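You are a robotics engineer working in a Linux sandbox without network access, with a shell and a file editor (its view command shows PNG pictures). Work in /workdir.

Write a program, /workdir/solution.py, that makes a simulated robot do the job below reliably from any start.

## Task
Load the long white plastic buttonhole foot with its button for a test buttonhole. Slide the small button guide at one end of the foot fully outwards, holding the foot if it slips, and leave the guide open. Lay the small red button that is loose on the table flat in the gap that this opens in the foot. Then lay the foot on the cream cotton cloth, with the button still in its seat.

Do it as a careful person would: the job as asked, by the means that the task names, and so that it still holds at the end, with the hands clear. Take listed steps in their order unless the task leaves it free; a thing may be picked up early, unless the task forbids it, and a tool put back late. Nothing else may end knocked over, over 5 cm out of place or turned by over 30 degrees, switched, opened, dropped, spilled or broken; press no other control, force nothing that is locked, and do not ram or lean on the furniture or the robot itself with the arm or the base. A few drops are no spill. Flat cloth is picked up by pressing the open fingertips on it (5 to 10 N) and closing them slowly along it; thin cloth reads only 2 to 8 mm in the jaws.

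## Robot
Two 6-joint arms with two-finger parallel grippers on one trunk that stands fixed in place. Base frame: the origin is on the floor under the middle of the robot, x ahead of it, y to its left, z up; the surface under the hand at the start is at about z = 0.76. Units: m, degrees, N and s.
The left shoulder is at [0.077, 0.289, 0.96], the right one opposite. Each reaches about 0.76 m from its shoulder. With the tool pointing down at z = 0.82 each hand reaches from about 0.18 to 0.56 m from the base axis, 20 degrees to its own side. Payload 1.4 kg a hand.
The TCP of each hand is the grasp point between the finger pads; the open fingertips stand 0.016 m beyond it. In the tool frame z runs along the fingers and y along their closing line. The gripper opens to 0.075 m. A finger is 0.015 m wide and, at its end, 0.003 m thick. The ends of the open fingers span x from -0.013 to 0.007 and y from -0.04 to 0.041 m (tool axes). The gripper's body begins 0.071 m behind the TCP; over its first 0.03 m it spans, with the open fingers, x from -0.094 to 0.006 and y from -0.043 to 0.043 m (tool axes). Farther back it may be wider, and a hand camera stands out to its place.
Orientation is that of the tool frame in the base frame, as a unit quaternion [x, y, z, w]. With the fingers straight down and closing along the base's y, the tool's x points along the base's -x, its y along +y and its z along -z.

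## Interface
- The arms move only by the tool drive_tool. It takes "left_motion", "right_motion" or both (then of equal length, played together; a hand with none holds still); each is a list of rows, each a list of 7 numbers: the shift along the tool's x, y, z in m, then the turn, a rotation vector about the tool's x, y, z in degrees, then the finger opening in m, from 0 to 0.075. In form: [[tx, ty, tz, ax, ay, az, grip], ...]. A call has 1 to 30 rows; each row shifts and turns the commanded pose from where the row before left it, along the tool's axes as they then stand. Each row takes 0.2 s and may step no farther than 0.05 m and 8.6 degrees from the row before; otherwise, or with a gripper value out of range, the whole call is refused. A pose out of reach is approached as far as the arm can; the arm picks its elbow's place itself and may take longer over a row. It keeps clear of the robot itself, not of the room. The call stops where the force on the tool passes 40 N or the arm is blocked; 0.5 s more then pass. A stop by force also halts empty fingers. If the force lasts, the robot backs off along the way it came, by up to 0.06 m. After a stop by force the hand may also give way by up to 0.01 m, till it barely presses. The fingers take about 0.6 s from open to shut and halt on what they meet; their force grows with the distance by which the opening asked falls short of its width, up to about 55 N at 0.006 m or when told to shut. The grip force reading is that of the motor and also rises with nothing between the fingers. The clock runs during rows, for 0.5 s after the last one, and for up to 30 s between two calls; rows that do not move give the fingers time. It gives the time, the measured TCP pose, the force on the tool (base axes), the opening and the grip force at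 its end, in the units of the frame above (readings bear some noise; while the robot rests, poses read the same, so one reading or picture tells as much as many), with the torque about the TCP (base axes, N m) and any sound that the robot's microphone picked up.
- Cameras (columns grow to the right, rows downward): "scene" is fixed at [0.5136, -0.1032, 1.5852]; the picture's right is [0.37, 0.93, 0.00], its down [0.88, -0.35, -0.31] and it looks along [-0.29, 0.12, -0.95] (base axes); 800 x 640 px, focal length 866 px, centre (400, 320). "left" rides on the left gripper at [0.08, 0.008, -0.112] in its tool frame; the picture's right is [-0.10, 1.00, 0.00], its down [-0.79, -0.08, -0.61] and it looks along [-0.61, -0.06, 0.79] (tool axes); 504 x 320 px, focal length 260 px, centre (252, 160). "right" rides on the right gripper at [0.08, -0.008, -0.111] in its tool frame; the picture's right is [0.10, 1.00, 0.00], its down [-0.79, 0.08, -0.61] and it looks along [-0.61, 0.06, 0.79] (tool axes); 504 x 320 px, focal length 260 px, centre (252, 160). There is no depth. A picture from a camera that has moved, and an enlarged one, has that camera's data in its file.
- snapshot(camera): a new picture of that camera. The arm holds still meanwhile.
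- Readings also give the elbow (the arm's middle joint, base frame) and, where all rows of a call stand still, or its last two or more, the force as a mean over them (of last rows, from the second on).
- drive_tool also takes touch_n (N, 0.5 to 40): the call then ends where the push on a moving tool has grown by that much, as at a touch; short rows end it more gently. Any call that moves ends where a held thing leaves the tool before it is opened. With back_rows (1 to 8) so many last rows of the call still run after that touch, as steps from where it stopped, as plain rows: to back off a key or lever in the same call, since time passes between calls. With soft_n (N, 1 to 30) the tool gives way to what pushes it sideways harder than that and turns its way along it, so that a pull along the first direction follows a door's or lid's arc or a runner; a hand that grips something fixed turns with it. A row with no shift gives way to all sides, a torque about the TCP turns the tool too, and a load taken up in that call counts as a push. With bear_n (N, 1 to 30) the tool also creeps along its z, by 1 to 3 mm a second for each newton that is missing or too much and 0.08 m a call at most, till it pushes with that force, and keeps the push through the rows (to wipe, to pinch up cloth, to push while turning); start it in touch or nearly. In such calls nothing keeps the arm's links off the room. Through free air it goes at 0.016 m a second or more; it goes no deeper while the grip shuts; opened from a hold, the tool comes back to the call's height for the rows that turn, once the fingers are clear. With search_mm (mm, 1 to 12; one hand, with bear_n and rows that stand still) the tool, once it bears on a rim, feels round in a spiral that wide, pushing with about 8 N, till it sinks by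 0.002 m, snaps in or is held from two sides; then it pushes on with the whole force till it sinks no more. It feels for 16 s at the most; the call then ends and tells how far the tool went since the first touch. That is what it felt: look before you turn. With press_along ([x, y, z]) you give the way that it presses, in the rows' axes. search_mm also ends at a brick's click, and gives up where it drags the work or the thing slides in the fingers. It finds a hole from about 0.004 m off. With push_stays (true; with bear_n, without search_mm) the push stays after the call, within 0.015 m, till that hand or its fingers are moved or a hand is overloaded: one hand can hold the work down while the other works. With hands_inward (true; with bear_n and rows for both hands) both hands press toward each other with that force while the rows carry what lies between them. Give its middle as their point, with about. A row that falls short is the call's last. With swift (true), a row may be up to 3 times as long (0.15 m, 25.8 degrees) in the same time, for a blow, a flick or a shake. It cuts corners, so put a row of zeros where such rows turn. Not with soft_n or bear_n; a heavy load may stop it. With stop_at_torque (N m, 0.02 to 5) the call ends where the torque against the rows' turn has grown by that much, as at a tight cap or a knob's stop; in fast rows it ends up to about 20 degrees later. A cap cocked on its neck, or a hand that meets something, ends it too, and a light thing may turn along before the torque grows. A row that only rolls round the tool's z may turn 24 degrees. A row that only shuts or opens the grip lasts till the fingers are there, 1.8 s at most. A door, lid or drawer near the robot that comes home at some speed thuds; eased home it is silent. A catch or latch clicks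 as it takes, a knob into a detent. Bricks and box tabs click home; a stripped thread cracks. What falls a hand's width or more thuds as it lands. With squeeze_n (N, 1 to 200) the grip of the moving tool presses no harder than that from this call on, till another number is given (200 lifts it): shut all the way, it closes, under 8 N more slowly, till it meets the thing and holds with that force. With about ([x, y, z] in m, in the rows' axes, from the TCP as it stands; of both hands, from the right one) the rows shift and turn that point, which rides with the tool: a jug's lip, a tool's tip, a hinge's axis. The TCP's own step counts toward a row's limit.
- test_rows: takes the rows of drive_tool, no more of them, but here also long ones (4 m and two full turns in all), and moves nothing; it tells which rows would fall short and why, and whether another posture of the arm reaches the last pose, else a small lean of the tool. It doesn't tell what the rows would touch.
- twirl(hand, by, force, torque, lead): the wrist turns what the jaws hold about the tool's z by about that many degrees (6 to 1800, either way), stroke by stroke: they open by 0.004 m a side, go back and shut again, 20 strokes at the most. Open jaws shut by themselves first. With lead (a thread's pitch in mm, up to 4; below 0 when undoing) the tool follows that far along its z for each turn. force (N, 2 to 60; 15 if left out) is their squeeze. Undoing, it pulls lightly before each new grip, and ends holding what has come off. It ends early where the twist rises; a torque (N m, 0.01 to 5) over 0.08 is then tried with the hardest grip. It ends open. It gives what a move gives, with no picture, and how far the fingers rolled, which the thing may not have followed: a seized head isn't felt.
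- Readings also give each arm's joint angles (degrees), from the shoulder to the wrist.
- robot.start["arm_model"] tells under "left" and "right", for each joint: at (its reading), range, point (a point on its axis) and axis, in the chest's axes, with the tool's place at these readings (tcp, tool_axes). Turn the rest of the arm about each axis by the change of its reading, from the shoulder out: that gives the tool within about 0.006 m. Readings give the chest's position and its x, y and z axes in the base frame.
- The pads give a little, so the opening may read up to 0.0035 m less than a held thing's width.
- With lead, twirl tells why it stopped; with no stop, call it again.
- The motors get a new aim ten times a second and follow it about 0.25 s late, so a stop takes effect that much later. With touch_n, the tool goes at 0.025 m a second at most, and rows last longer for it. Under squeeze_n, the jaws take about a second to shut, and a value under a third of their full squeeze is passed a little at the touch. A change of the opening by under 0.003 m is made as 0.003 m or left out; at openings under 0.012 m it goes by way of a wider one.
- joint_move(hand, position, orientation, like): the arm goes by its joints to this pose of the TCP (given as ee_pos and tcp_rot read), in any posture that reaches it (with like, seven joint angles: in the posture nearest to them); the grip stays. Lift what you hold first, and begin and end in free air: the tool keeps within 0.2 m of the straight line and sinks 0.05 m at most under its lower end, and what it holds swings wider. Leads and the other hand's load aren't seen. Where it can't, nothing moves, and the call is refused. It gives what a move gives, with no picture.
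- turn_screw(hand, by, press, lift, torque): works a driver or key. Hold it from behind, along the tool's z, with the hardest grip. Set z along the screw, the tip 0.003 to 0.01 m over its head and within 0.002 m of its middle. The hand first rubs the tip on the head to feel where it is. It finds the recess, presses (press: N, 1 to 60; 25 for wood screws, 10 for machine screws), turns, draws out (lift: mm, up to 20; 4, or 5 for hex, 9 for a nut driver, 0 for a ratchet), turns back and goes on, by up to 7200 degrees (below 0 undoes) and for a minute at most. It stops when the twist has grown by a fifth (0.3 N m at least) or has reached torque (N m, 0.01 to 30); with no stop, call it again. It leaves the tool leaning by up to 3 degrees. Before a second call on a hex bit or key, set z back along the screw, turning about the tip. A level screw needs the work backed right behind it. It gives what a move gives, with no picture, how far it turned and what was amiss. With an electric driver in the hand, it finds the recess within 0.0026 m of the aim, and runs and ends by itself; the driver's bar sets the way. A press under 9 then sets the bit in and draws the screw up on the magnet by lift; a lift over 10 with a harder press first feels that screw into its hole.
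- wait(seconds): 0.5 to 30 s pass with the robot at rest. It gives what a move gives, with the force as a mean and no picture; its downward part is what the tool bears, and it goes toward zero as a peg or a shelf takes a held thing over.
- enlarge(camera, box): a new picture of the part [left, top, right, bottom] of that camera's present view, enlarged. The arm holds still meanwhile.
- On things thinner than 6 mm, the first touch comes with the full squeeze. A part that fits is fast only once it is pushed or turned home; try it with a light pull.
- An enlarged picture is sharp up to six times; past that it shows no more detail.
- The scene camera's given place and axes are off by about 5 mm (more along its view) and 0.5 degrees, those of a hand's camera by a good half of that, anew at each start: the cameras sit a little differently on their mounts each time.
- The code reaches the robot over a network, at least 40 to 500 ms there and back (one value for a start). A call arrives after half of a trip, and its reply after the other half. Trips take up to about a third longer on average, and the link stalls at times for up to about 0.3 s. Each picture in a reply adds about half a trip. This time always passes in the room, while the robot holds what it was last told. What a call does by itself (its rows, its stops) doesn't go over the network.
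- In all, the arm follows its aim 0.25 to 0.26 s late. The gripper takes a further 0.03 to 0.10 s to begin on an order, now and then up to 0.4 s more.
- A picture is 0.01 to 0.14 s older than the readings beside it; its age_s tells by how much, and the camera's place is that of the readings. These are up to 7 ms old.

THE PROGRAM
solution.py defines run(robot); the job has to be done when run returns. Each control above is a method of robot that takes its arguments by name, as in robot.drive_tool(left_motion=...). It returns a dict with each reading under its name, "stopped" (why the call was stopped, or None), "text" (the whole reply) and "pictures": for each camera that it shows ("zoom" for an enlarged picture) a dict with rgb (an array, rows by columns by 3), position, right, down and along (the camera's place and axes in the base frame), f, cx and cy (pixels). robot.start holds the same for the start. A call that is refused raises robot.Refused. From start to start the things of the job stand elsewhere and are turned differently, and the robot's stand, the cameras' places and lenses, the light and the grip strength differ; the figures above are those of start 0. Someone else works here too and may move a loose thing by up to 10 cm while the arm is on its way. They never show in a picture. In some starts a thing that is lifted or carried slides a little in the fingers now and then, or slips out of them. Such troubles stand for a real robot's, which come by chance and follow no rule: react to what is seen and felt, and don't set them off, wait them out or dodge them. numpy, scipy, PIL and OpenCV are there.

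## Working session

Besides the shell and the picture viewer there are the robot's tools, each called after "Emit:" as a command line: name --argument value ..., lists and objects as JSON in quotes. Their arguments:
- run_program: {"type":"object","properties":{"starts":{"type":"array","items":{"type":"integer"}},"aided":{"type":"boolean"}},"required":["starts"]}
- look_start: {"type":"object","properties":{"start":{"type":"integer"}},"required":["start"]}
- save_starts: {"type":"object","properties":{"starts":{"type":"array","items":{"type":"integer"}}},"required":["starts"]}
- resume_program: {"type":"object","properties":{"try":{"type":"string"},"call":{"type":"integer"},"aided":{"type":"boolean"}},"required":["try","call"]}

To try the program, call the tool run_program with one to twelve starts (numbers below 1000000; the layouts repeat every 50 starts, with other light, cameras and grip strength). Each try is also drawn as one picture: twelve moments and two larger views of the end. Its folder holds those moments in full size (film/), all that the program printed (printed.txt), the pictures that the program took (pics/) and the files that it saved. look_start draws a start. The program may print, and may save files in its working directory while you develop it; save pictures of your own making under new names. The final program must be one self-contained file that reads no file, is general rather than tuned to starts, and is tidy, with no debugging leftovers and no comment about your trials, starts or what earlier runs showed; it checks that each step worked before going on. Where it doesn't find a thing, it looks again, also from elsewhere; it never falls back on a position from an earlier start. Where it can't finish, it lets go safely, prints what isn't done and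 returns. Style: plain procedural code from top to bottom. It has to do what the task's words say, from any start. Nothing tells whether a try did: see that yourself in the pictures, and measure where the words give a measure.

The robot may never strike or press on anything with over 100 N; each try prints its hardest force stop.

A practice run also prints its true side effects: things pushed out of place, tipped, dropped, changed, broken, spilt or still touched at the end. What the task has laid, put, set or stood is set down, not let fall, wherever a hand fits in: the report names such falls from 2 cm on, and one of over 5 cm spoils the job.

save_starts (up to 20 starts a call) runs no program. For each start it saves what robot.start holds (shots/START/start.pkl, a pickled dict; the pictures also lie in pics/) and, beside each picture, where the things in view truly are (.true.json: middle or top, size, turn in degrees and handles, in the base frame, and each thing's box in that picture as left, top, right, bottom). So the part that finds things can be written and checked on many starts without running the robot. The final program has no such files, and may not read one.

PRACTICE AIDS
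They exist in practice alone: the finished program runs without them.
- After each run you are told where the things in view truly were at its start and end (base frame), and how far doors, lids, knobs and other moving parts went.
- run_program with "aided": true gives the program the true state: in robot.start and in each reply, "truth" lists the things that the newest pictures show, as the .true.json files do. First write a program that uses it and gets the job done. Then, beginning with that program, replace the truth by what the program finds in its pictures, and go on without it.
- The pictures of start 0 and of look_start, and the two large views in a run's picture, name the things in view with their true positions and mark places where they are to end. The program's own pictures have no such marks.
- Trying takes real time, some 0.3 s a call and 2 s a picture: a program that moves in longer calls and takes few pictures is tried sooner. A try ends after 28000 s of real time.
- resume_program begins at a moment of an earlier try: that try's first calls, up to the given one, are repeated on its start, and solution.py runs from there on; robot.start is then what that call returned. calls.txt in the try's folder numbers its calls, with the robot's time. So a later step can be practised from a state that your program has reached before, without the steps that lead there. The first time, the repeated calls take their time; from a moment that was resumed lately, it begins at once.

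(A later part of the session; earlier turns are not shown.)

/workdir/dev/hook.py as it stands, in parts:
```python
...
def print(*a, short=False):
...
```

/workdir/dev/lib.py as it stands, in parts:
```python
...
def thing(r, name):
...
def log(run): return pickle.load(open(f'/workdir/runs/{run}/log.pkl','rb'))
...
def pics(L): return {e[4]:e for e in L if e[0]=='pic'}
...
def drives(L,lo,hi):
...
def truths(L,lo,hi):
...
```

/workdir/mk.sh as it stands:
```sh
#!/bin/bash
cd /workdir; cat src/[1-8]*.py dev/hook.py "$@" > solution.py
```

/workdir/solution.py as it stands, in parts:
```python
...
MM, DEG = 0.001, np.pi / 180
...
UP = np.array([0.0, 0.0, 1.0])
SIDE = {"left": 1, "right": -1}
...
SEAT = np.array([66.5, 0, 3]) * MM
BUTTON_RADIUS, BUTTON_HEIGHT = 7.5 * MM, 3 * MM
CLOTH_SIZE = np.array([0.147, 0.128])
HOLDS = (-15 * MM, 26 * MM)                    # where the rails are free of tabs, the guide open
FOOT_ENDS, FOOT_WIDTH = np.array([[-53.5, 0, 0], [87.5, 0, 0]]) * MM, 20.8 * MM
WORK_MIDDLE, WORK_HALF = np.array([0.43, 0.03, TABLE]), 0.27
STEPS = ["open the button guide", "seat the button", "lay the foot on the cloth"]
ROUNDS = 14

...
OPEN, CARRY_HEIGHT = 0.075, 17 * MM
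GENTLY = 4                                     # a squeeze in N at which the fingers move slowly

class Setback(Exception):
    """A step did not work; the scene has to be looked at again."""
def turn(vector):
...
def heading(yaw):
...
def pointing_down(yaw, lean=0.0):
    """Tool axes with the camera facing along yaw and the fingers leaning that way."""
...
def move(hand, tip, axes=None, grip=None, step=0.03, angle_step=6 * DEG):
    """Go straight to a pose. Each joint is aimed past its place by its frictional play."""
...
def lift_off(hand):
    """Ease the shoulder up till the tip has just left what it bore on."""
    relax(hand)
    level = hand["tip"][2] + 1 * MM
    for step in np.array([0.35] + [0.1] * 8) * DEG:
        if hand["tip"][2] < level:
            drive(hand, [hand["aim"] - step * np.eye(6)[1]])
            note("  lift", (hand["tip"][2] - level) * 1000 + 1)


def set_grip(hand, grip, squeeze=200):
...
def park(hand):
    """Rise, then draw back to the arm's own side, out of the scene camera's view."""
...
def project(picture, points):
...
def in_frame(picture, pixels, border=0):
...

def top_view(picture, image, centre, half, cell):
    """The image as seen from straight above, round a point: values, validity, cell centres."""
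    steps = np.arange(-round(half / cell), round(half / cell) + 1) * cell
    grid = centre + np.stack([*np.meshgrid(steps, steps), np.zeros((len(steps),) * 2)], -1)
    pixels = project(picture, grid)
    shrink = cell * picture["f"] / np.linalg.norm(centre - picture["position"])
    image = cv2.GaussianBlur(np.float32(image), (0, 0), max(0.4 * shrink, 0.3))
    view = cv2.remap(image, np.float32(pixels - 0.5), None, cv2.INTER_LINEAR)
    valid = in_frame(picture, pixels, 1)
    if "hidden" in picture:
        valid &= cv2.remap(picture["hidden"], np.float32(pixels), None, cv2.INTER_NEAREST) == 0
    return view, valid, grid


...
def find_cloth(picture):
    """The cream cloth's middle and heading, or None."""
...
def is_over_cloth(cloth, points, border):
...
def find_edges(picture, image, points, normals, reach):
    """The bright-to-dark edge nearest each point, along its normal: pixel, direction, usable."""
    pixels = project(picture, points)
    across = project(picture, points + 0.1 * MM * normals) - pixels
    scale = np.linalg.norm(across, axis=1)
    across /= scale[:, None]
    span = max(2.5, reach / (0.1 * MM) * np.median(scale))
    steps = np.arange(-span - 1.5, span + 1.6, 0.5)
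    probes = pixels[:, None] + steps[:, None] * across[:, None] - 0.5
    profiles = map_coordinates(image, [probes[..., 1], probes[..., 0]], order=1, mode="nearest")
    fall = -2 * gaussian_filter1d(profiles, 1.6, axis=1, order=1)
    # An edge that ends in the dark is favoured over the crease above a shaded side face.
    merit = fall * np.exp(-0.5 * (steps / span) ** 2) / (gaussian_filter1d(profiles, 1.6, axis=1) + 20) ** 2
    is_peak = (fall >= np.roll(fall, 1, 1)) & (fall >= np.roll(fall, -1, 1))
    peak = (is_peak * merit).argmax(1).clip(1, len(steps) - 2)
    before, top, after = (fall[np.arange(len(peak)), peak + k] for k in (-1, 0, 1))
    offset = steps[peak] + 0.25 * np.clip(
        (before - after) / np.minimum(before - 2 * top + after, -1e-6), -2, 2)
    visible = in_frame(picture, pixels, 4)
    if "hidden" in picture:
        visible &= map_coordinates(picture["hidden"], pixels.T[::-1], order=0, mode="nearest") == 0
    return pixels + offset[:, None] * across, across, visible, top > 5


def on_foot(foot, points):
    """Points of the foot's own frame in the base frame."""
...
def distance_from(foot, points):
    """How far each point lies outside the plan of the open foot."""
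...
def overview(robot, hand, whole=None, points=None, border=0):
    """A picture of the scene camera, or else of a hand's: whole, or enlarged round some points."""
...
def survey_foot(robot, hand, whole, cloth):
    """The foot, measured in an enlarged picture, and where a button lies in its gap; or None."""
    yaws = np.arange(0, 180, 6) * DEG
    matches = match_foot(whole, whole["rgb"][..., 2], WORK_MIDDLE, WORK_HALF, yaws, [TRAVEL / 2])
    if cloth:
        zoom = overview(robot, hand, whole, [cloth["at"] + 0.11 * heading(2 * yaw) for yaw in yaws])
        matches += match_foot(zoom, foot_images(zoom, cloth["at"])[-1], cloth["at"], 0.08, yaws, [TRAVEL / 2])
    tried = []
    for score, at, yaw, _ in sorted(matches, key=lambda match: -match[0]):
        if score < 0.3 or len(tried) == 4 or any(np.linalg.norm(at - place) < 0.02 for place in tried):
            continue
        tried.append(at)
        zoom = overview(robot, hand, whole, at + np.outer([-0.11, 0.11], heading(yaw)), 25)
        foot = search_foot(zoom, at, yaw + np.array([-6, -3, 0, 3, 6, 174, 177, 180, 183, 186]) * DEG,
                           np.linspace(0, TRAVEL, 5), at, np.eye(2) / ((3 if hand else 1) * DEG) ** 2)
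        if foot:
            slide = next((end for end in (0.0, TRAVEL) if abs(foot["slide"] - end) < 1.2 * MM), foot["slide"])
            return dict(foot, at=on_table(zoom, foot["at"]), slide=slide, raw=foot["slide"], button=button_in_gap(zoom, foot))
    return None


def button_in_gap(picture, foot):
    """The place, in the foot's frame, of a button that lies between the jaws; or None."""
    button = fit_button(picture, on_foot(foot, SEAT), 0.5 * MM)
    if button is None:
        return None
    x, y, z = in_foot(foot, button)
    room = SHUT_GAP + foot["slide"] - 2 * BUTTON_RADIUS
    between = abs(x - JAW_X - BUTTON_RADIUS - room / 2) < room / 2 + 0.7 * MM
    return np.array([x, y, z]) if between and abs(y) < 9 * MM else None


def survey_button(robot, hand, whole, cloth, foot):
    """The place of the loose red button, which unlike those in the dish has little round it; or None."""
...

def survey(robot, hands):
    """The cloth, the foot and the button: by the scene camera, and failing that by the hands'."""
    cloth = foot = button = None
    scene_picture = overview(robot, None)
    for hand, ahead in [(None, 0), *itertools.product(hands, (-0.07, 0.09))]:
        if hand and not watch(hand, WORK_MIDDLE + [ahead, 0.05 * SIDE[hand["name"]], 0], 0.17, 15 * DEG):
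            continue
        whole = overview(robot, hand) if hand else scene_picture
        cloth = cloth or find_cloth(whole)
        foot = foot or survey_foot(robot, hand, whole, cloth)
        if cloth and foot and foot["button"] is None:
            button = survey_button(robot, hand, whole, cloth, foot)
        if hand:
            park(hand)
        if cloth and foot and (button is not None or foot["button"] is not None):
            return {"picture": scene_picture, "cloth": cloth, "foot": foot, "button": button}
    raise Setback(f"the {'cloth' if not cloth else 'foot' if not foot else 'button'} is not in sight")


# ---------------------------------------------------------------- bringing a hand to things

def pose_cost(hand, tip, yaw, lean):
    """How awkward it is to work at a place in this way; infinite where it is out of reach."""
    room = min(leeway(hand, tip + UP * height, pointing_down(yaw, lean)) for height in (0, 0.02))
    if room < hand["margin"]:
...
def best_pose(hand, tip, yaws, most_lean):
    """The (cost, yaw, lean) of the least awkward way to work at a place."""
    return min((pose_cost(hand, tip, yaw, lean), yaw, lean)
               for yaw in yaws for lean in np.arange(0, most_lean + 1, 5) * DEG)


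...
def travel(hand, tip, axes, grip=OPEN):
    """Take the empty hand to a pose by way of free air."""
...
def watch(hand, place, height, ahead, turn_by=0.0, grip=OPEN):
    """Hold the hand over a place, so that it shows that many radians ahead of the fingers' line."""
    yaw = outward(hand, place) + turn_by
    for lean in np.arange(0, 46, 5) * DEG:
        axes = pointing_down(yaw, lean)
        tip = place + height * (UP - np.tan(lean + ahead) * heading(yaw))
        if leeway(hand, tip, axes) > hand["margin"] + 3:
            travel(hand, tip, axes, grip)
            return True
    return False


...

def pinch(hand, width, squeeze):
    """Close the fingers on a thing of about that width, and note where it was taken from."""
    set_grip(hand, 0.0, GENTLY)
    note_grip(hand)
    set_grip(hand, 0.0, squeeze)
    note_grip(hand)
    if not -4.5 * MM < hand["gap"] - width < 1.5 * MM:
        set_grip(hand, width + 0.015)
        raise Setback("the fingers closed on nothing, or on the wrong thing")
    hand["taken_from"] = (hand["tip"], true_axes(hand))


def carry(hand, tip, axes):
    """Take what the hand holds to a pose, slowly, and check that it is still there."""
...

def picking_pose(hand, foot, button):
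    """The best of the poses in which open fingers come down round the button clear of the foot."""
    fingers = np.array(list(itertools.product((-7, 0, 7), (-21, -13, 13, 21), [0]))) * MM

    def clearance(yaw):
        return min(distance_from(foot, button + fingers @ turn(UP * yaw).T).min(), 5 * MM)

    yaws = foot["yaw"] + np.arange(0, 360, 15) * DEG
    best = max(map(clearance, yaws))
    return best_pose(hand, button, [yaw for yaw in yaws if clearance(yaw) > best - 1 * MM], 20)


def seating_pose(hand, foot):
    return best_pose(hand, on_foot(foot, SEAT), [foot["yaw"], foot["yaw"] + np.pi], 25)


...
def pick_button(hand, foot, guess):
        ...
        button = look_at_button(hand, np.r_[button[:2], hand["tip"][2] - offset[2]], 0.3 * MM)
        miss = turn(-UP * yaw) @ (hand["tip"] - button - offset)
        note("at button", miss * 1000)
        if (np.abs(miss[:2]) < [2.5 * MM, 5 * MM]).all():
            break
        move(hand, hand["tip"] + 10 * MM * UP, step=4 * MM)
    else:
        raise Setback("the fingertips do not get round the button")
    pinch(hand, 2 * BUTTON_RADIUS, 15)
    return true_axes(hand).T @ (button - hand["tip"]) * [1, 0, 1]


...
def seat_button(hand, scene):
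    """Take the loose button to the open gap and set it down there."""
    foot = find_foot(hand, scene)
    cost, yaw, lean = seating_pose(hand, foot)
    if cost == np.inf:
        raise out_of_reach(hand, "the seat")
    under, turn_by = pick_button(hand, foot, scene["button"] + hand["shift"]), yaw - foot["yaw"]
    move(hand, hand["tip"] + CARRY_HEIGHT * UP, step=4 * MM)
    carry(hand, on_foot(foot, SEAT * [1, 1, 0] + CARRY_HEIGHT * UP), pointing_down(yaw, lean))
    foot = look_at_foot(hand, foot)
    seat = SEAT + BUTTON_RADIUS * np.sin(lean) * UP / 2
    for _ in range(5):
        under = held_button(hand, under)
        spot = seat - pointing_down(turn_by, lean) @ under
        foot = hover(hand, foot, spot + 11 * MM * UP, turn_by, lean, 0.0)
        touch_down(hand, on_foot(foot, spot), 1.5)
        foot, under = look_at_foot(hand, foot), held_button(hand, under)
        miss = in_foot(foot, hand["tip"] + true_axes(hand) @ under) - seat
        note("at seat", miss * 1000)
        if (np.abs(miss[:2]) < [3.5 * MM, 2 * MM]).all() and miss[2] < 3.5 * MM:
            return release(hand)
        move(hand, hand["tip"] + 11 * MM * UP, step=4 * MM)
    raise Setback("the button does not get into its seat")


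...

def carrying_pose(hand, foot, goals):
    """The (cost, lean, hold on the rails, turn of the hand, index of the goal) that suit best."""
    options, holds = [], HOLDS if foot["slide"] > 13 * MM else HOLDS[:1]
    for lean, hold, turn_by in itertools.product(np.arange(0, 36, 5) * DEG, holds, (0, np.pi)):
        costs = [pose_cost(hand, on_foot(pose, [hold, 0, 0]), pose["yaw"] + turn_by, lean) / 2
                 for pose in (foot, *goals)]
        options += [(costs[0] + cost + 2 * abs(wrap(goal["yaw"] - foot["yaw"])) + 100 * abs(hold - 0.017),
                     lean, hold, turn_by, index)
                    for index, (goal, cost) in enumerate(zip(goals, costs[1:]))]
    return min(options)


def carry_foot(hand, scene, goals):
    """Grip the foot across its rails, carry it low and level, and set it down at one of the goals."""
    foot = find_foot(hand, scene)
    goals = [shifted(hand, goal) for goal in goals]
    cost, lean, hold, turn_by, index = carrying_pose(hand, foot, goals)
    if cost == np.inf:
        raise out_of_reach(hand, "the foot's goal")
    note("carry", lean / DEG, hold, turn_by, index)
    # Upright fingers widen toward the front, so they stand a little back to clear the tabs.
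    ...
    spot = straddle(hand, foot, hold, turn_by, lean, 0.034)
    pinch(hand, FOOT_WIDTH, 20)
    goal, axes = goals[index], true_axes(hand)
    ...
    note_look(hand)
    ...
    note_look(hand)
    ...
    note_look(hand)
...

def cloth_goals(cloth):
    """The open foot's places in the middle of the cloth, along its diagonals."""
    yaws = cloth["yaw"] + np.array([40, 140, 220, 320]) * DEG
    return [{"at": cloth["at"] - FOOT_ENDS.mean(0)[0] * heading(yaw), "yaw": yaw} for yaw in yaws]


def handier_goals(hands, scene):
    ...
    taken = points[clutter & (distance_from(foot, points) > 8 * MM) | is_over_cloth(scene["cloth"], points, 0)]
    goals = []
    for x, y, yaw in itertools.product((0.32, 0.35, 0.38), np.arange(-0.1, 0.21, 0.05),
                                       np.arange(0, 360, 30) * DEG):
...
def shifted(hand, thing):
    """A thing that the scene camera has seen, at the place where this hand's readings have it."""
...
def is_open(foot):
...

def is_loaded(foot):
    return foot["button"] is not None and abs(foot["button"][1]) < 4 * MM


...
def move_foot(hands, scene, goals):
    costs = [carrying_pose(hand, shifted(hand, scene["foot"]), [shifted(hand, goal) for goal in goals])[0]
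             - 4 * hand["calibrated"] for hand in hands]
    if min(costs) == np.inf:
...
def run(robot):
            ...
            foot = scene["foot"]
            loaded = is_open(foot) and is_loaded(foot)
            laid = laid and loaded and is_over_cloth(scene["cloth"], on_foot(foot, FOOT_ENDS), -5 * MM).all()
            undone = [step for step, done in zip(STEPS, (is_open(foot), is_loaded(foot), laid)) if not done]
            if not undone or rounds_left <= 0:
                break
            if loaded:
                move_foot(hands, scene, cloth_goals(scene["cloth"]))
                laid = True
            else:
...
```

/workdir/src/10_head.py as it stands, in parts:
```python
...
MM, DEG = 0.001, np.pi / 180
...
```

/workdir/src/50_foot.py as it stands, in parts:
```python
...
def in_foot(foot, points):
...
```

View /workdir/runs/018_start32/film.png

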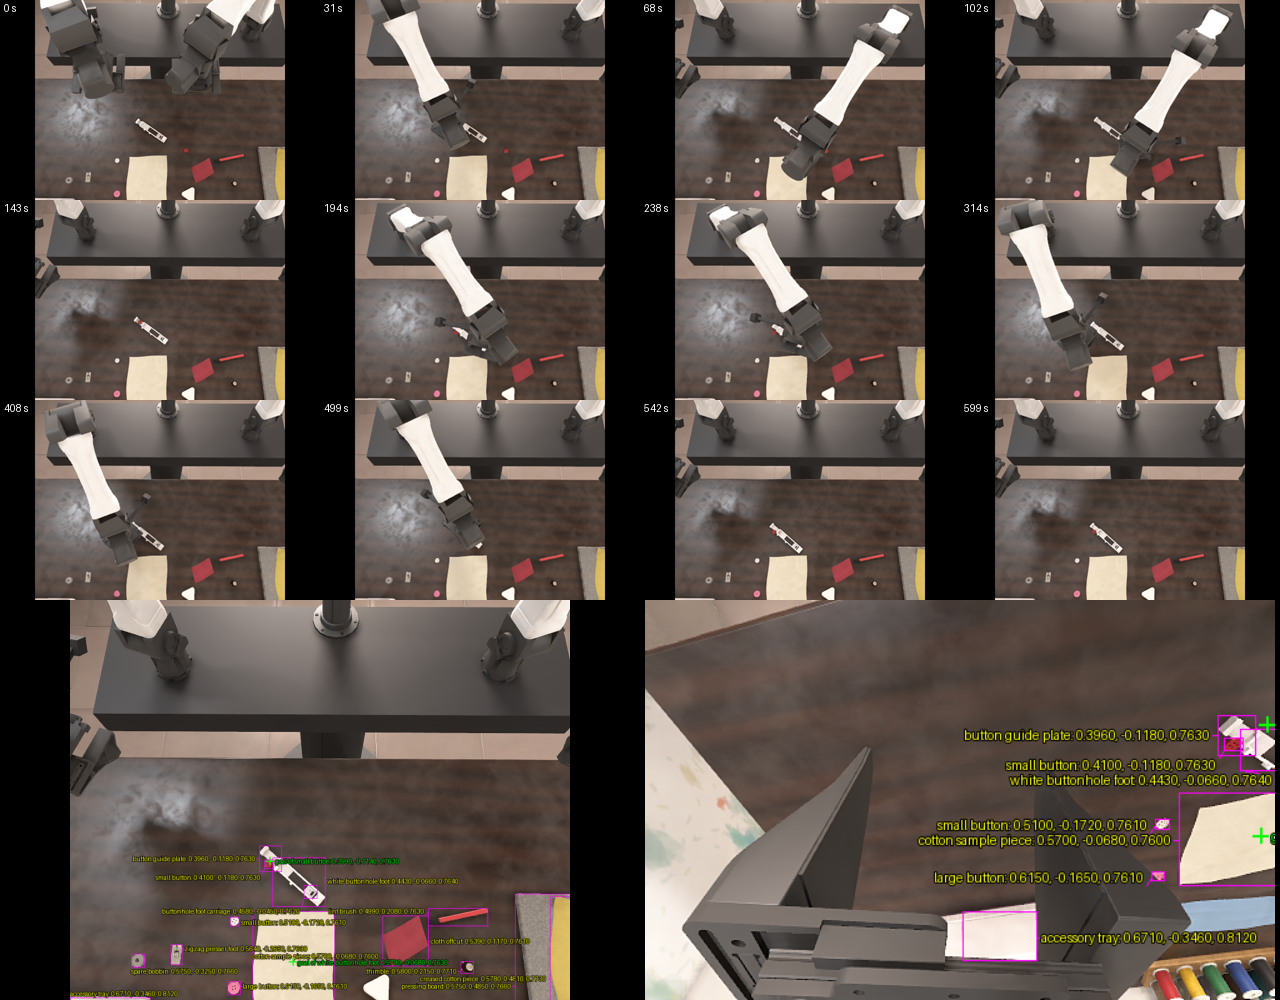

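```bash
cd /workdir && python3 - <<'E'
exec(open('/workdir/dev/lib.py').read())
import re
for r in ['017_start51','017_start55','018_start32']:
    L=log(r); t=open(f'runs/{r}/full.txt').read()
    for m in re.finditer(r'TEXT (\d+) \[.stopped in row (\d+).*held thing',t):
        n=int(m.group(1)); print(r,n,m.group(2)); drives(L,n-2,n); truths(L,n-1,n+4)
L=log('018_start12'); t=open('runs/018_start12/full.txt').read().split('\n')
i=[k for k,l in enumerate(t) if l.startswith('at seat')][0]; print('\n'.join(l[:150] for l in t[i-3:i+12]))
n=int(re.search(r'look (\d+)',t[i-2]).group(1)); drives(L,n-2,n+16); truths(L,n,n+20)
E
```

```text
017_start51 119 16
117 l rows 6 tip [364.44  42.72 775.  ] joints [-41.07  35.69 101.75  29.77  -0.72  10.9 ] F [-1.3  0.4 -3. ] gap 0.0199
119 l rows 18 tip [484.18  11.69 779.23] joints [-34.9   60.45  55.1   51.17   0.41   6.4 ] F [-0.1 -0.7 -0.7] gap 0.0
 T 118 foot [0.371, 0.03, 0.778] -145.0 tilt 1 guide 0.0278 btn (array([ 0.25, -1.39,  1.  ]), 0)
017_start55 118 18
116 r rows 6 tip [339.47  30.49 775.03] joints [45.25 44.84 85.75 47.26 -2.75 77.61] F [ 0.3 -0.1 -2.4] gap 0.02
118 r rows 18 tip [467.65 -16.58 783.44] joints [31.16 60.88 53.48 63.12 -3.12 70.86] F [-0.2  0.8  0.4] gap 0.0004
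 T 117 foot [0.32, 0.037, 0.776] -123.0 tilt 1 guide 0.0278 btn (array([-0.8 ,  3.06,  2.  ]), 1)
018_start32 136 7
134 r rows 6 tip [393.16 -59.91 780.66] joints [ 36.11  34.34 102.88  26.46   2.84 -15.11] F [ 4.   1.9 -3.7] gap 0.0199
136 r rows 20 tip [439.64 -63.03 781.66] joints [ 32.33  41.21  90.62  31.94   2.9  -15.83] F [ 0.9 -0.1  0.1] gap 0.0
 T 135 foot [0.415, -0.049, 0.778] 143.0 tilt 0 guide 0.028 btn (array([ 1.4, -0.2,  1. ]), 0)
 T 140 foot [0.444, -0.052, 0.764] 143.0 tilt 0 guide 0.028 btn (array([ 0.57, 14.2 ,  0.  ]), 12)
018_start32 406 5
404 r rows 6 tip [405.87 -75.38 779.04] joints [ 33.14  34.22 103.66  24.93   3.17 -14.63] F [ 0.9  0.5 -1.5] gap 0.0199
406 r rows 19 tip [441.62 -73.33 778.22] joints [ 30.86  40.31  93.21  29.55   3.29 -15.35] F [0.2 0.4 0.7] gap 0.0
 T 405 foot [0.426, -0.068, 0.776] 140.0 tilt 1 guide 0.028 btn (array([ 1.41, -0.12,  2.  ]), 1)
 T 410 foot [0.444, -0.065, 0.764] 139.0 tilt 0 guide 0.028 btn (array([-4.2 , 10.93,  0.  ]), 165)
  sank 0.10175830615588577
  look 71 l tip in foot [68.2 -1.   2.3] moved [-0.   0.4  0.2] slide 16.0 sh 1.00 0.97 skew [ 1.4 -3.6]
held [-2.2  0.  -0.3] 0.0139
at seat [-0.5 -1.1 -0.4]
  lift 0.09655183831724834
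  lift 0.09655183831724834
  lift 0.19655183831734835
  lift 0.29953919282854535
  lift 0.09340161310200568
  lift 0.2933584326093577
  lift 0.39496694716634106
  lift 0.691896733658103
  lift 0.591896733658114
SCENE foot [373.1  48.4 760. ] yaw 88.7 slide 15.9 shares 1.00 0.98 button None in gap [64.9 -3.6  3. ] cloth [565.  33. 760.] 0 0.93
  look 95 l tip in foot [ 0.6 -0.2 59.3] moved [2.2 0.7 0.9] slide 16.0 sh 0.99 1.00 skew [ 1.2 -4.1]
69 l rows 5 tip [381.22 121.1  762.24] joints [-34.16  41.7   95.66  46.25  -1.58  58.08] F [-0.5 -0.2  2.2] gap 0.0139
70 l rows 4 tip [381.34 121.28 762.14] joints [-34.12  41.62  95.83  46.06  -1.6   58.12] F [-0.7 -0.8  3.6] gap 0.0139
73 l rows 2 tip [381.34 120.62 762.64] joints [-34.26  41.7   95.57  46.31  -1.47  58.05] F [-1.3  0.8  0.3] gap 0.0139
74 l rows 1 tip [381.79 120.08 762.73] joints [-34.27  41.61  95.67  46.09  -1.52  58.05] F [ 0.2 -0.5 -0.4] gap 0.0139
75 l rows 1 tip [381.69 120.18 762.73] joints [-34.26  41.58  95.71  46.07  -1.52  58.05] F [-1.4  0.3 -0.7] gap 0.0139
76 l rows 1 tip [381.79 120.08 762.83] joints [-34.27  41.59  95.66  46.11  -1.52  58.05] F [-0.8  0.4 -0.4] gap 0.0139
77 l rows 1 tip [381.54 120.18 762.94] joints [-34.24  41.64  95.56  46.3   -1.6   58.16] F [-1.4  0.6 -1.8] gap 0.0139
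78 l rows 1 tip [383.33 119.53 762.73] joints [-34.18  41.7   95.44  46.    -1.56  58.05] F [-3.   1.7 -0.4] gap 0.0139
79 l rows 1 tip [382.83 119.53 762.93] joints [-34.23  41.59  95.59  45.96  -1.56  58.09] F [ 0.  -1.2 -0.5] gap 0.0139
80 l rows 1 tip [382.61 119.76 763.03] joints [-34.23  41.62  95.54  46.1   -1.54  58.16] F [ 0.5  1.3 -0.9] gap 0.0139
81 l rows 1 tip [383.35 119.11 763.33] joints [-34.23  41.56  95.52  45.95  -1.58  58.16] F [ 5.9 -3.  -2.1] gap 0.0139
82 l rows 1 tip [383.25 119.21 763.23] joints [-34.23  41.55  95.57  45.91  -1.58  58.17] F [ 2.7 -0.8 -0.7] gap 0.0139
83 l rows 4 tip [382.79 119.63 763.33] joints [-34.18  41.64  95.4   46.23  -1.65  58.14] F [ 0.8 -1.1 -2.1] gap 0.0168
84 l rows 4 tip [383.5  119.06 764.53] joints [-34.2   41.25  95.72  45.84  -1.63  58.11] F [ 2.7 -2.2 -1.6] gap 0.02
85 l rows 4 tip [383.27 119.29 764.63] joints [-34.2   41.28  95.66  45.98  -1.61  58.11] F [ 1.1 -2.  -1.1] gap 0.0229
86 l rows 4 tip [383.17 119.29 764.63] joints [-34.21  41.26  95.69  45.97  -1.61  58.1 ] F [ 0.5 -1.1 -1.4] gap 0.0258
87 l rows 6 tip [382.26 119.86 789.13] joints [-34.21  38.71  93.82  50.86  -1.62  58.19] F [-0.2  0.6 -2.5] gap 0.0258
 T 71 foot [0.376, 0.048, 0.765] -1.0 tilt 1 guide 0.028 btn (array([ 1.02, -0.98,  1.  ]), 1)
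 T 72 foot [0.376, 0.048, 0.765] -1.0 tilt 1 guide 0.028 btn (array([ 1.02, -0.98,  1.  ]), 1)
 T 90 foot [0.376, 0.048, 0.764] -1.0 tilt 0 guide 0.028 btn (array([ 0.05, -3.  ,  1.  ]), 0)
 T 91 foot [0.376, 0.048, 0.764] -1.0 tilt 0 guide 0.028 btn (array([ 0.05, -3.  ,  1.  ]), 0)
```

```bash
cd /workdir && cat > dev/carry.py <<'E'
exec(open('/workdir/dev/lib.py').read())
import re
for d in sorted(glob.glob('/workdir/runs/%s_*'%sys.argv[1])):
    r=d.split('/')[-1]; L=log(r); t=open(d+'/full.txt').read().split('\n')
    P=pics(L); out=[]
    for i,l in enumerate(t):
        if l.startswith('carry'): out.append('\n'+r[4:]+' lean '+l.split()[1][:2])
        m=re.match(r'  pic (\d+)',l) or (re.match(r'  look (\d+)',l) if i+1<len(t) and t[i+1].startswith('straddle') else None)
        if m and out:
            tr=P[int(m.group(1))][3]
            f=thing(tr,'white buttonhole foot'); s=thing(tr,'button seat'); g=thing(tr,'button guide plate')
            if not f or not s or not thing(tr,'small button'): out.append('?'); continue
            b=min(thing(tr,'small button'),key=lambda b:np.linalg.norm(np.array(b['centre'])-s[0]['top']))
            q=in_foot(dict(at=np.array(s[0]['top']),yaw=(f[0]['yaw']+90)*DEG),np.array(b['centre']))*1000
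            out.append('[z%d t%d g%.1f b %.1f %.1f]'%(f[0]['centre'][2]*1000-764,f[0]['tilt'],g[0]['now']*1000 if g else 0,q[0],q[1]))
        if l.startswith('  lift') and out and not t[i+1].startswith('  lift'): out.append('lift%.1f'%float(l.split()[1]))
    print(' '.join(out),end='')
E
python3 dev/carry.py 018; python3 dev/carry.py 017; grep SCENE runs/017_start5[15]/full.txt | cut -c1-150
```

```text
start12 lean 25 [z0 t0 g28.0 b 0.1 -3.0] [z15 t2 g28.0 b -0.9 -5.0] [z22 t2 g28.0 b -1.3 -4.8] [z1 t2 g28.0 b -1.3 -4.8] lift0.6 [z1 t0 g28.0 b -1.3 -4.8] [z1 t0 g28.0 b -0.7 -5.6] lift1.0 
start12 lean 29 [z1 t0 g28.0 b -1.4 0.2] [z12 t2 g28.0 b -1.4 0.2] [z13 t2 g28.0 b -0.7 0.8] [z1 t1 g28.0 b -1.4 0.1] lift2.1 [z1 t0 g28.0 b -1.4 0.1]
start14 lean 25 [z0 t0 g28.0 b 1.4 -1.8] [z11 t0 g28.0 b 1.8 -0.9] [z16 t0 g28.0 b 1.5 -1.3] [z1 t0 g28.0 b 2.2 -0.6] lift3.5 [z1 t0 g28.0 b 2.2 -0.6]
start27 lean 20 [z0 t0 g27.6 b 0.0 0.0] [z14 t1 g27.6 b 0.0 0.0] [z18 t0 g27.6 b 0.0 0.0] [z2 t0 g27.6 b 0.8 0.6] lift0.9 [z1 t0 g27.6 b 0.0 0.0]
start32 lean 14 [z0 t0 g28.0 b 1.4 -0.2] [z14 t0 g28.0 b 1.4 -0.2] lift1.5 
start32 lean 14 [z0 t0 g28.0 b 1.4 -0.1] [z12 t1 g28.0 b 1.4 -0.1]
start34 lean 20 [z0 t0 g28.0 b 1.0 -1.0] [z12 t1 g28.0 b 1.0 0.0] [z19 t0 g28.0 b 2.0 -0.9] [z1 t0 g28.0 b 1.4 -0.1] lift1.8 [z1 t0 g28.0 b 0.6 -0.8]
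start38 lean 20 [z0 t0 g27.9 b 0.6 -1.3] [z13 t0 g27.9 b 0.9 -0.4] [z18 t1 g27.9 b 0.8 -0.6] [z2 t1 g27.9 b 0.8 -0.6] lift1.4 [z1 t0 g27.9 b 1.5 -1.3]
start57 lean 20 [z0 t0 g27.9 b 0.7 -1.2] [z15 t0 g27.9 b 1.5 1.7] [z21 t0 g27.9 b 2.0 2.2] [z2 t0 g27.9 b 1.3 1.5] lift2.7 [z1 t0 g27.9 b 1.3 1.5]
start59 lean 20 [z0 t0 g28.0 b -0.9 -2.1] [z13 t1 g28.0 b -1.0 -0.1] [z11 t0 g28.0 b -0.7 -0.8] [z1 t0 g28.0 b -0.7 -0.8] lift3.6 [z1 t0 g28.0 b -1.4 -0.1]
start39 lean 0. [z0 t0 g12.0 b -33.0 -61.0] [z15 t0 g12.0 b -34.0 -60.0] [z18 t1 g12.0 b 56.4 -21.1] [z1 t0 g12.0 b 58.2 -22.3] [z0 t0 g12.0 b 57.7 -23.2] 
start39 lean 0. [z0 t0 g28.0 b 2.2 -0.2] [z16 t0 g28.0 b 2.2 -0.2] [z19 t2 g28.0 b 2.2 -0.6] [z1 t2 g28.0 b 2.1 -0.6] [z1 t0 g28.0 b 2.2 -3.5]
start51 lean 14 [z0 t0 g27.8 b 0.8 -0.6] [z14 t1 g27.8 b 0.2 -1.4] 
start51 lean 14 [z1 t0 g27.8 b 1.4 -1.4] [z13 t1 g27.8 b 1.4 -1.4] [z20 t0 g27.8 b 1.4 -1.5] [z1 t0 g27.8 b 1.4 -1.5] [z1 t0 g27.8 b 1.4 -1.5]
start52 lean 0. [z0 t0 g28.0 b 0.6 -2.1] [z16 t0 g28.0 b 0.0 0.0] [z20 t0 g28.0 b -0.7 -0.7] [z1 t0 g28.0 b 0.7 -0.7] [z1 t0 g28.0 b -0.7 -0.7]
start53 lean 0. 
start53 lean 0. [z0 t0 g12.0 b -189.4 -72.4] [z15 t0 g12.0 b -189.9 -77.9] [z15 t0 g12.0 b -83.5 -129.0] [z1 t0 g12.0 b -82.2 -127.2] [z0 t0 g12.0 b -82.2 -127.2] [z0 t0 g28.0 b 2.6 -3.2] 
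start53 lean 0. [z0 t0 g28.0 b 3.6 1.7] [z15 t0 g28.0 b 3.6 1.7] [z20 t0 g28.0 b 3.0 1.0] [z2 t0 g28.0 b 3.0 1.0] [z1 t0 g28.0 b 2.6 -1.8]
start55 lean 0. [z1 t0 g27.8 b -0.7 3.1] [z12 t1 g27.8 b -0.8 3.1] 
start55 lean 0. [z1 t0 g27.8 b -2.5 3.1] [z11 t1 g27.8 b -3.3 2.5] [z21 t0 g27.8 b -2.6 3.1] [z1 t0 g27.8 b -2.6 3.0] [z1 t0 g27.8 b -3.3 2.5]
start56 lean 0. [z0 t0 g27.8 b -1.3 -0.4] [z16 t0 g27.8 b -1.3 -0.4] [z20 t0 g27.8 b -1.4 0.2] [z2 t0 g27.8 b -1.4 0.2] [z1 t0 g27.8 b -1.9 2.3]
start58 lean 0. [z0 t0 g27.7 b 2.0 -0.1] [z13 t0 g27.7 b 2.0 -0.1] [z16 t2 g27.7 b 2.1 -0.8] [z2 t1 g27.7 b 2.1 0.6] [z1 t0 g27.7 b 2.0 -2.2]
start59 lean 20 [z0 t0 g28.0 b 1.1 -0.9] [z13 t0 g28.0 b 0.9 1.1] [z7 t0 g28.0 b 0.7 0.8] [z2 t0 g26.5 b -2.2 0.6] [z1 t0 g26.5 b -1.5 1.3]runs/017_start51/full.txt:SCENE foot [369.6  16.6 760. ] yaw -53.9 slide -0.5 shares 1.00 1.00 button [357.7 125.5 760. ] in gap None cloth [514. -21.
runs/017_start51/full.txt:SCENE foot [365.4  23.3 760. ] yaw -55.3 slide 15.6 shares 1.00 1.00 button [357.7 125.5 760. ] in gap None cloth [514. -21.
runs/017_start51/full.txt:SCENE foot [365.3  23.3 760. ] yaw -55.3 slide 15.4 shares 0.99 1.00 button None in gap [66.6 -0.5  3. ] cloth [514. -21. 76
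runs/017_start51/full.txt:SCENE foot [468.2  -0.7 760. ] yaw -45.9 slide 15.2 shares 1.00 1.00 button None in gap [66.8 -1.5  3. ] cloth [514. -21. 76
runs/017_start51/full.txt:SCENE foot [499.5 -10.1 760. ] yaw -42.6 slide 15.2 shares 0.99 0.99 button None in gap [66.4 -2.2  3. ] cloth [511. -21. 76
runs/017_start55/full.txt:SCENE foot [328.8  29.1 760. ] yaw -29.9 slide -0.6 shares 0.99 1.00 button [368.1  91.  760. ] in gap None cloth [469. -27.
runs/017_start55/full.txt:SCENE foot [323.7  33.8 760. ] yaw -31.1 slide 15.6 shares 1.00 0.99 button [368.1  91.  760. ] in gap None cloth [469. -27.
runs/017_start55/full.txt:SCENE foot [321.3  31.5 760. ] yaw -33.1 slide 15.3 shares 0.99 1.00 button None in gap [64.7  2.6  3. ] cloth [469. -27. 76
runs/017_start55/full.txt:SCENE foot [430.7  -9.  760. ] yaw -39.6 slide 15.1 shares 1.00 1.00 button None in gap [62.3  3.3  3. ] cloth [469. -27. 76
runs/017_start55/full.txt:SCENE foot [454.9 -11.1 760. ] yaw -40.3 slide 15.3 shares 1.00 1.00 button None in gap [62.5  3.3  3. ] cloth [469. -24. 76
```

```bash
cd /workdir && for s in 59 57 12 14 27 34 38 32; do grep "grip .* 0.0 gap" runs/018_start$s/full.txt | awk '{printf "%s ",$5}'; echo; done; grep -n "squeeze\|held thing" runs/018_start32/calls.txt | sed -n 18,30p | cut -c1-200; ls runs/018_start32 runs/018_start32/film
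```

```text
0.014 0.0136 0.02 0.02 
0.0143 0.014 0.0202 0.0199 
0.0139 0.0139 0.0203 0.0197 0.0203 0.02 
0.0144 0.014 0.0202 0.0198 
0.0143 0.0139 0.0204 0.0197 
0.0147 0.0141 0.0202 0.0197 
0.0142 0.0139 0.0203 0.0197 
0.0145 0.0139 0.0204 0.0199 0.0 0.0 0.0046 0.0042 0.0143 0.0139 0.0203 0.0199 
runs/018_start32:
calls.txt
film
film.png
full.txt
log.pkl
pics
printed.txt
solution.py

runs/018_start32/film:
00_0s.png
01_31s.png
02_68s.png
03_102s.png
04_143s.png
05_194s.png
06_238s.png
07_314s.png
08_408s.png
09_499s.png
10_542s.png
11_599s.png
```

```bash
cd /workdir && cat > dev/ed.py <<'E'
def sub(f,a,b):
    s=open(f).read(); assert s.count(a)==1,(f,s.count(a),a); open(f,'w').write(s.replace(a,b))
H,A,E,C,F,V,S,R=['src/%s.py'%n for n in ('10_head','20_arm','30_see','40_close','50_foot','60_survey','70_steps','80_run')]
E
python3 - <<'E'
exec(open('dev/ed.py').read())
sub(H,'HOLDS = (-15 * MM, 26 * MM)                    # where the rails are free of tabs, the guide open','HOLDS = np.array([-35, -15, 26]) * MM          # where the rails are free of tabs, the guide open')
sub(H,'ROUNDS = 14','ROUNDS = 24')
sub(H,'GENTLY = 4                                     # a squeeze in N at which the fingers move slowly','GENTLY, FIRMLY = 4, 7                          # squeezes in N; the things weigh a few grams')
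sub(A,'np.array([0.35] + [0.1] * 8)','np.array([0.45] + [0.13] * 8)')
sub(S,'def pinch(hand, width, squeeze):','def pinch(hand, width):')
sub(S,'set_grip(hand, 0.0, squeeze)','set_grip(hand, 0.0, FIRMLY)')
sub(S,'pinch(hand, 2 * BUTTON_RADIUS, 15)','pinch(hand, 2 * BUTTON_RADIUS)')
sub(S,'pinch(hand, FOOT_WIDTH, 20)','pinch(hand, FOOT_WIDTH)')
# picking
s=open(S).read()
a=s.index('def picking_pose'); b=s.index('def seating_pose')
s=s[:a]+'''def lies_on(foot, button):
    x, y, _ = in_foot(foot, button)
    return FOOT_ENDS[0, 0] < x < FOOT_ENDS[1, 0] and abs(y) < 6.5 * MM


def picking_pose(hand, foot, button):
    """The best of the poses in which open fingers come down round the button clear of the foot."""
    if lies_on(foot, button):
        return best_pose(hand, button, foot["yaw"] + np.array([90, -90]) * DEG, 20)
    fingers = np.array(list(itertools.product((-7, 0, 12), (-21, -13, 0, 13, 21), [0]))) * MM
    yaws = [yaw for yaw in foot["yaw"] + np.arange(0, 360, 15) * DEG
            if distance_from(foot, button + fingers @ turn(UP * yaw).T).min() > 5 * MM]
    return best_pose(hand, button, yaws, 20)


'''+s[b:]
open(S,'w').write(s)
sub(S,'''    return min((pose_cost(hand, tip, yaw, lean), yaw, lean)
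               for yaw in yaws for lean in np.arange(0, most_lean + 1, 5) * DEG)''','''    return min(((pose_cost(hand, tip, yaw, lean), yaw, lean)
                for yaw in yaws for lean in np.arange(0, most_lean + 1, 5) * DEG), default=(np.inf, 0, 0))''')
sub(S,'''    axes = pointing_down(yaw, lean)
    travel(hand, guess + 0.03 * UP + 0.02 * heading(yaw), axes, 0.034)
''','''    axes, grip = pointing_down(yaw, lean), 0.034
    if lies_on(foot, guess):
        guess, grip = guess + 4 * MM * UP, 0.026
    travel(hand, guess + 0.03 * UP + 0.02 * heading(yaw), axes, grip)
''')
sub(S,'''    move(hand, hand["tip"] + CARRY_HEIGHT * UP, step=4 * MM)
    carry(hand, on_foot(foot, SEAT * [1, 1, 0] + CARRY_HEIGHT * UP), pointing_down(yaw, lean))
''','''    move(hand, hand["tip"] + CARRY_HEIGHT * UP, step=4 * MM)
    for aside in (np.clip(in_foot(foot, hand["tip"])[1], -0.03, 0.03), 0):
        carry(hand, on_foot(foot, [SEAT[0], aside, CARRY_HEIGHT]), pointing_down(yaw, lean))
''')
sub(S,'''def carrying_pose(hand, foot, goals):
    """The (cost, lean, hold on the rails, turn of the hand, index of the goal) that suit best."""
    options, holds = [], HOLDS if foot["slide"] > 13 * MM else HOLDS[:1]
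''','''def free_holds(scene):
    """The places on the rails where the fingers meet neither a tab nor the loose button."""
    holds = HOLDS if scene["foot"]["slide"] > 13 * MM else HOLDS[:2]
    if scene["button"] is None:
        return holds
    x, y, _ = in_foot(scene["foot"], scene["button"])
    apart = np.maximum(np.abs(holds - x), abs(y) - 0.012)
    return holds[apart >= min(0.022, apart.max())]


def carrying_pose(hand, foot, holds, goals):
    """The (cost, lean, hold on the rails, turn of the hand, index of the goal) that suit best."""
    options = []
''')
sub(S,'= carrying_pose(hand, foot, goals)','= carrying_pose(hand, foot, free_holds(scene), goals)')
sub(S,'''def cloth_goals(cloth):
    """The open foot's places in the middle of the cloth, along its diagonals."""
    yaws = cloth["yaw"] + np.array([40, 140, 220, 320]) * DEG
    return [{"at": cloth["at"] - FOOT_ENDS.mean(0)[0] * heading(yaw), "yaw": yaw} for yaw in yaws]
''','''def cloth_goals(scene):
    """The open foot's places along the cloth's diagonals, if may be with the seat in the camera's view."""
    cloth = scene["cloth"]
    goals = [{"at": cloth["at"] - FOOT_ENDS.mean(0)[0] * heading(yaw), "yaw": yaw}
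             for yaw in cloth["yaw"] + np.array([40, 140, 220, 320]) * DEG]
    return [goal for goal in goals if shows_seat(scene["picture"], goal, 0.03)] or goals
''')
sub(S,'''    goals = []
    for x, y, yaw''','''    if scene["button"] is not None:
        taken = np.vstack([taken, scene["button"]])
    goals = []
    for x, y, yaw''')
# survey
sub(V,'''def button_in_gap(''','''def shows_seat(picture, foot, margin):
    """Whether the picture takes in the foot's seat and a margin round it."""
    ring = [SEAT + margin * heading(angle) for angle in np.arange(0, 360, 45) * DEG]
    return is_visible(picture, project(picture, on_foot(foot, ring)), 1).all()


def button_in_gap(''')
sub(V,'''slide=slide, raw=foot["slide"], button=button_in_gap(zoom, foot))''','''slide=slide, raw=foot["slide"],
                        button=button_in_gap(zoom, foot), seat_shown=shows_seat(zoom, foot, 0.014))''')
s=open(V).read(); a=s.index('def survey(robot')
s=s[:a]+'''def survey(robot, hands):
    """The cloth, the foot and the button: by the scene camera, and failing that by the hands'."""
    cloth = foot = None
    scene_picture = overview(robot, None)
    for hand, ahead in [(None, 0), *itertools.product(hands, (0.09, -0.07))]:
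        if hand and not watch(hand, WORK_MIDDLE + [ahead, 0.05 * SIDE[hand["name"]], 0], 0.17, 15 * DEG):
            continue
        whole, button = overview(robot, hand) if hand else scene_picture, None
        cloth = cloth or find_cloth(whole)
        seen = survey_foot(robot, hand, whole, cloth)
        foot = foot or seen
        complete = cloth and seen and seen["seat_shown"]
        if complete and seen["button"] is None:
            button = survey_button(robot, hand, whole, cloth, seen)
        if hand:
            park(hand)
        if complete and (button is not None or seen["button"] is not None):
            return {"picture": scene_picture, "cloth": cloth,
                    "foot": dict(seen, at=foot["at"], yaw=foot["yaw"]),
                    "button": None if button is None else on_foot(foot, in_foot(seen, button))}
    raise Setback(f"the {'cloth' if not cloth else 'foot' if not foot else 'button'} is not in sight")


'''
open(V,'w').write(s)
sub(E,'''def top_view(''','''def is_visible(picture, pixels, border):
    """Which pixels lie in the picture and are not marked as hidden."""
    visible = in_frame(picture, pixels, border)
    if "hidden" in picture:
        visible &= map_coordinates(picture["hidden"], pixels.T[::-1], order=0, mode="nearest").T == 0
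    return visible


def top_view(''')
sub(E,'''    valid = in_frame(picture, pixels, 1)
    if "hidden" in picture:
        valid &= cv2.remap(picture["hidden"], np.float32(pixels), None, cv2.INTER_NEAREST) == 0
    return view, valid, grid
''','''    return view, is_visible(picture, pixels, 1), grid
''')
sub(F,'''    visible = in_frame(picture, pixels, 4)
    if "hidden" in picture:
        visible &= map_coordinates(picture["hidden"], pixels.T[::-1], order=0, mode="nearest") == 0
    return pixels + offset[:, None] * across, across, visible, top > 5
''','''    return pixels + offset[:, None] * across, across, is_visible(picture, pixels, 4), top > 5
''')
# job
sub(R,'''def is_loaded(foot):
    return foot["button"] is not None and abs(foot["button"][1]) < 4 * MM
''','''def is_loaded(foot, leeway):
    """Whether the button lies in the gap, no farther than leeway to one side."""
    return foot["button"] is not None and abs(foot["button"][1]) < leeway
'''.replace('leeway','play'))
sub(R,'''    costs = [carrying_pose(hand, shifted(hand, scene["foot"]), [shifted(hand, goal) for goal in goals])[0]
             - 4 * hand["calibrated"] for hand in hands]''','''    costs = [carrying_pose(hand, shifted(hand, scene["foot"]), free_holds(scene),
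                           [shifted(hand, goal) for goal in goals])[0] - 4 * hand["calibrated"]
             for hand in hands]''')
sub(R,'''            loaded = is_open(foot) and is_loaded(foot)
            laid = laid and loaded and is_over_cloth(scene["cloth"], on_foot(foot, FOOT_ENDS), -5 * MM).all()
            undone = [step for step, done in zip(STEPS, (is_open(foot), is_loaded(foot), laid)) if not done]
            if not undone or rounds_left <= 0:
                break
            if loaded:
                move_foot(hands, scene, cloth_goals(scene["cloth"]))
''','''            laid = (laid and is_open(foot) and foot["button"] is not None
                    and is_over_cloth(scene["cloth"], on_foot(foot, FOOT_ENDS), -5 * MM).all())
            loaded = is_loaded(foot, (4 if laid else 2.8) * MM)
            undone = [step for step, done in zip(STEPS, (is_open(foot), loaded, laid)) if not done]
            if not undone or rounds_left <= 0:
                break
            if is_open(foot) and loaded:
                move_foot(hands, scene, cloth_goals(scene))
''')
E
./mk.sh && python3 -c "
exec(open('solution.py').read())"
```

```text
(no output)
```

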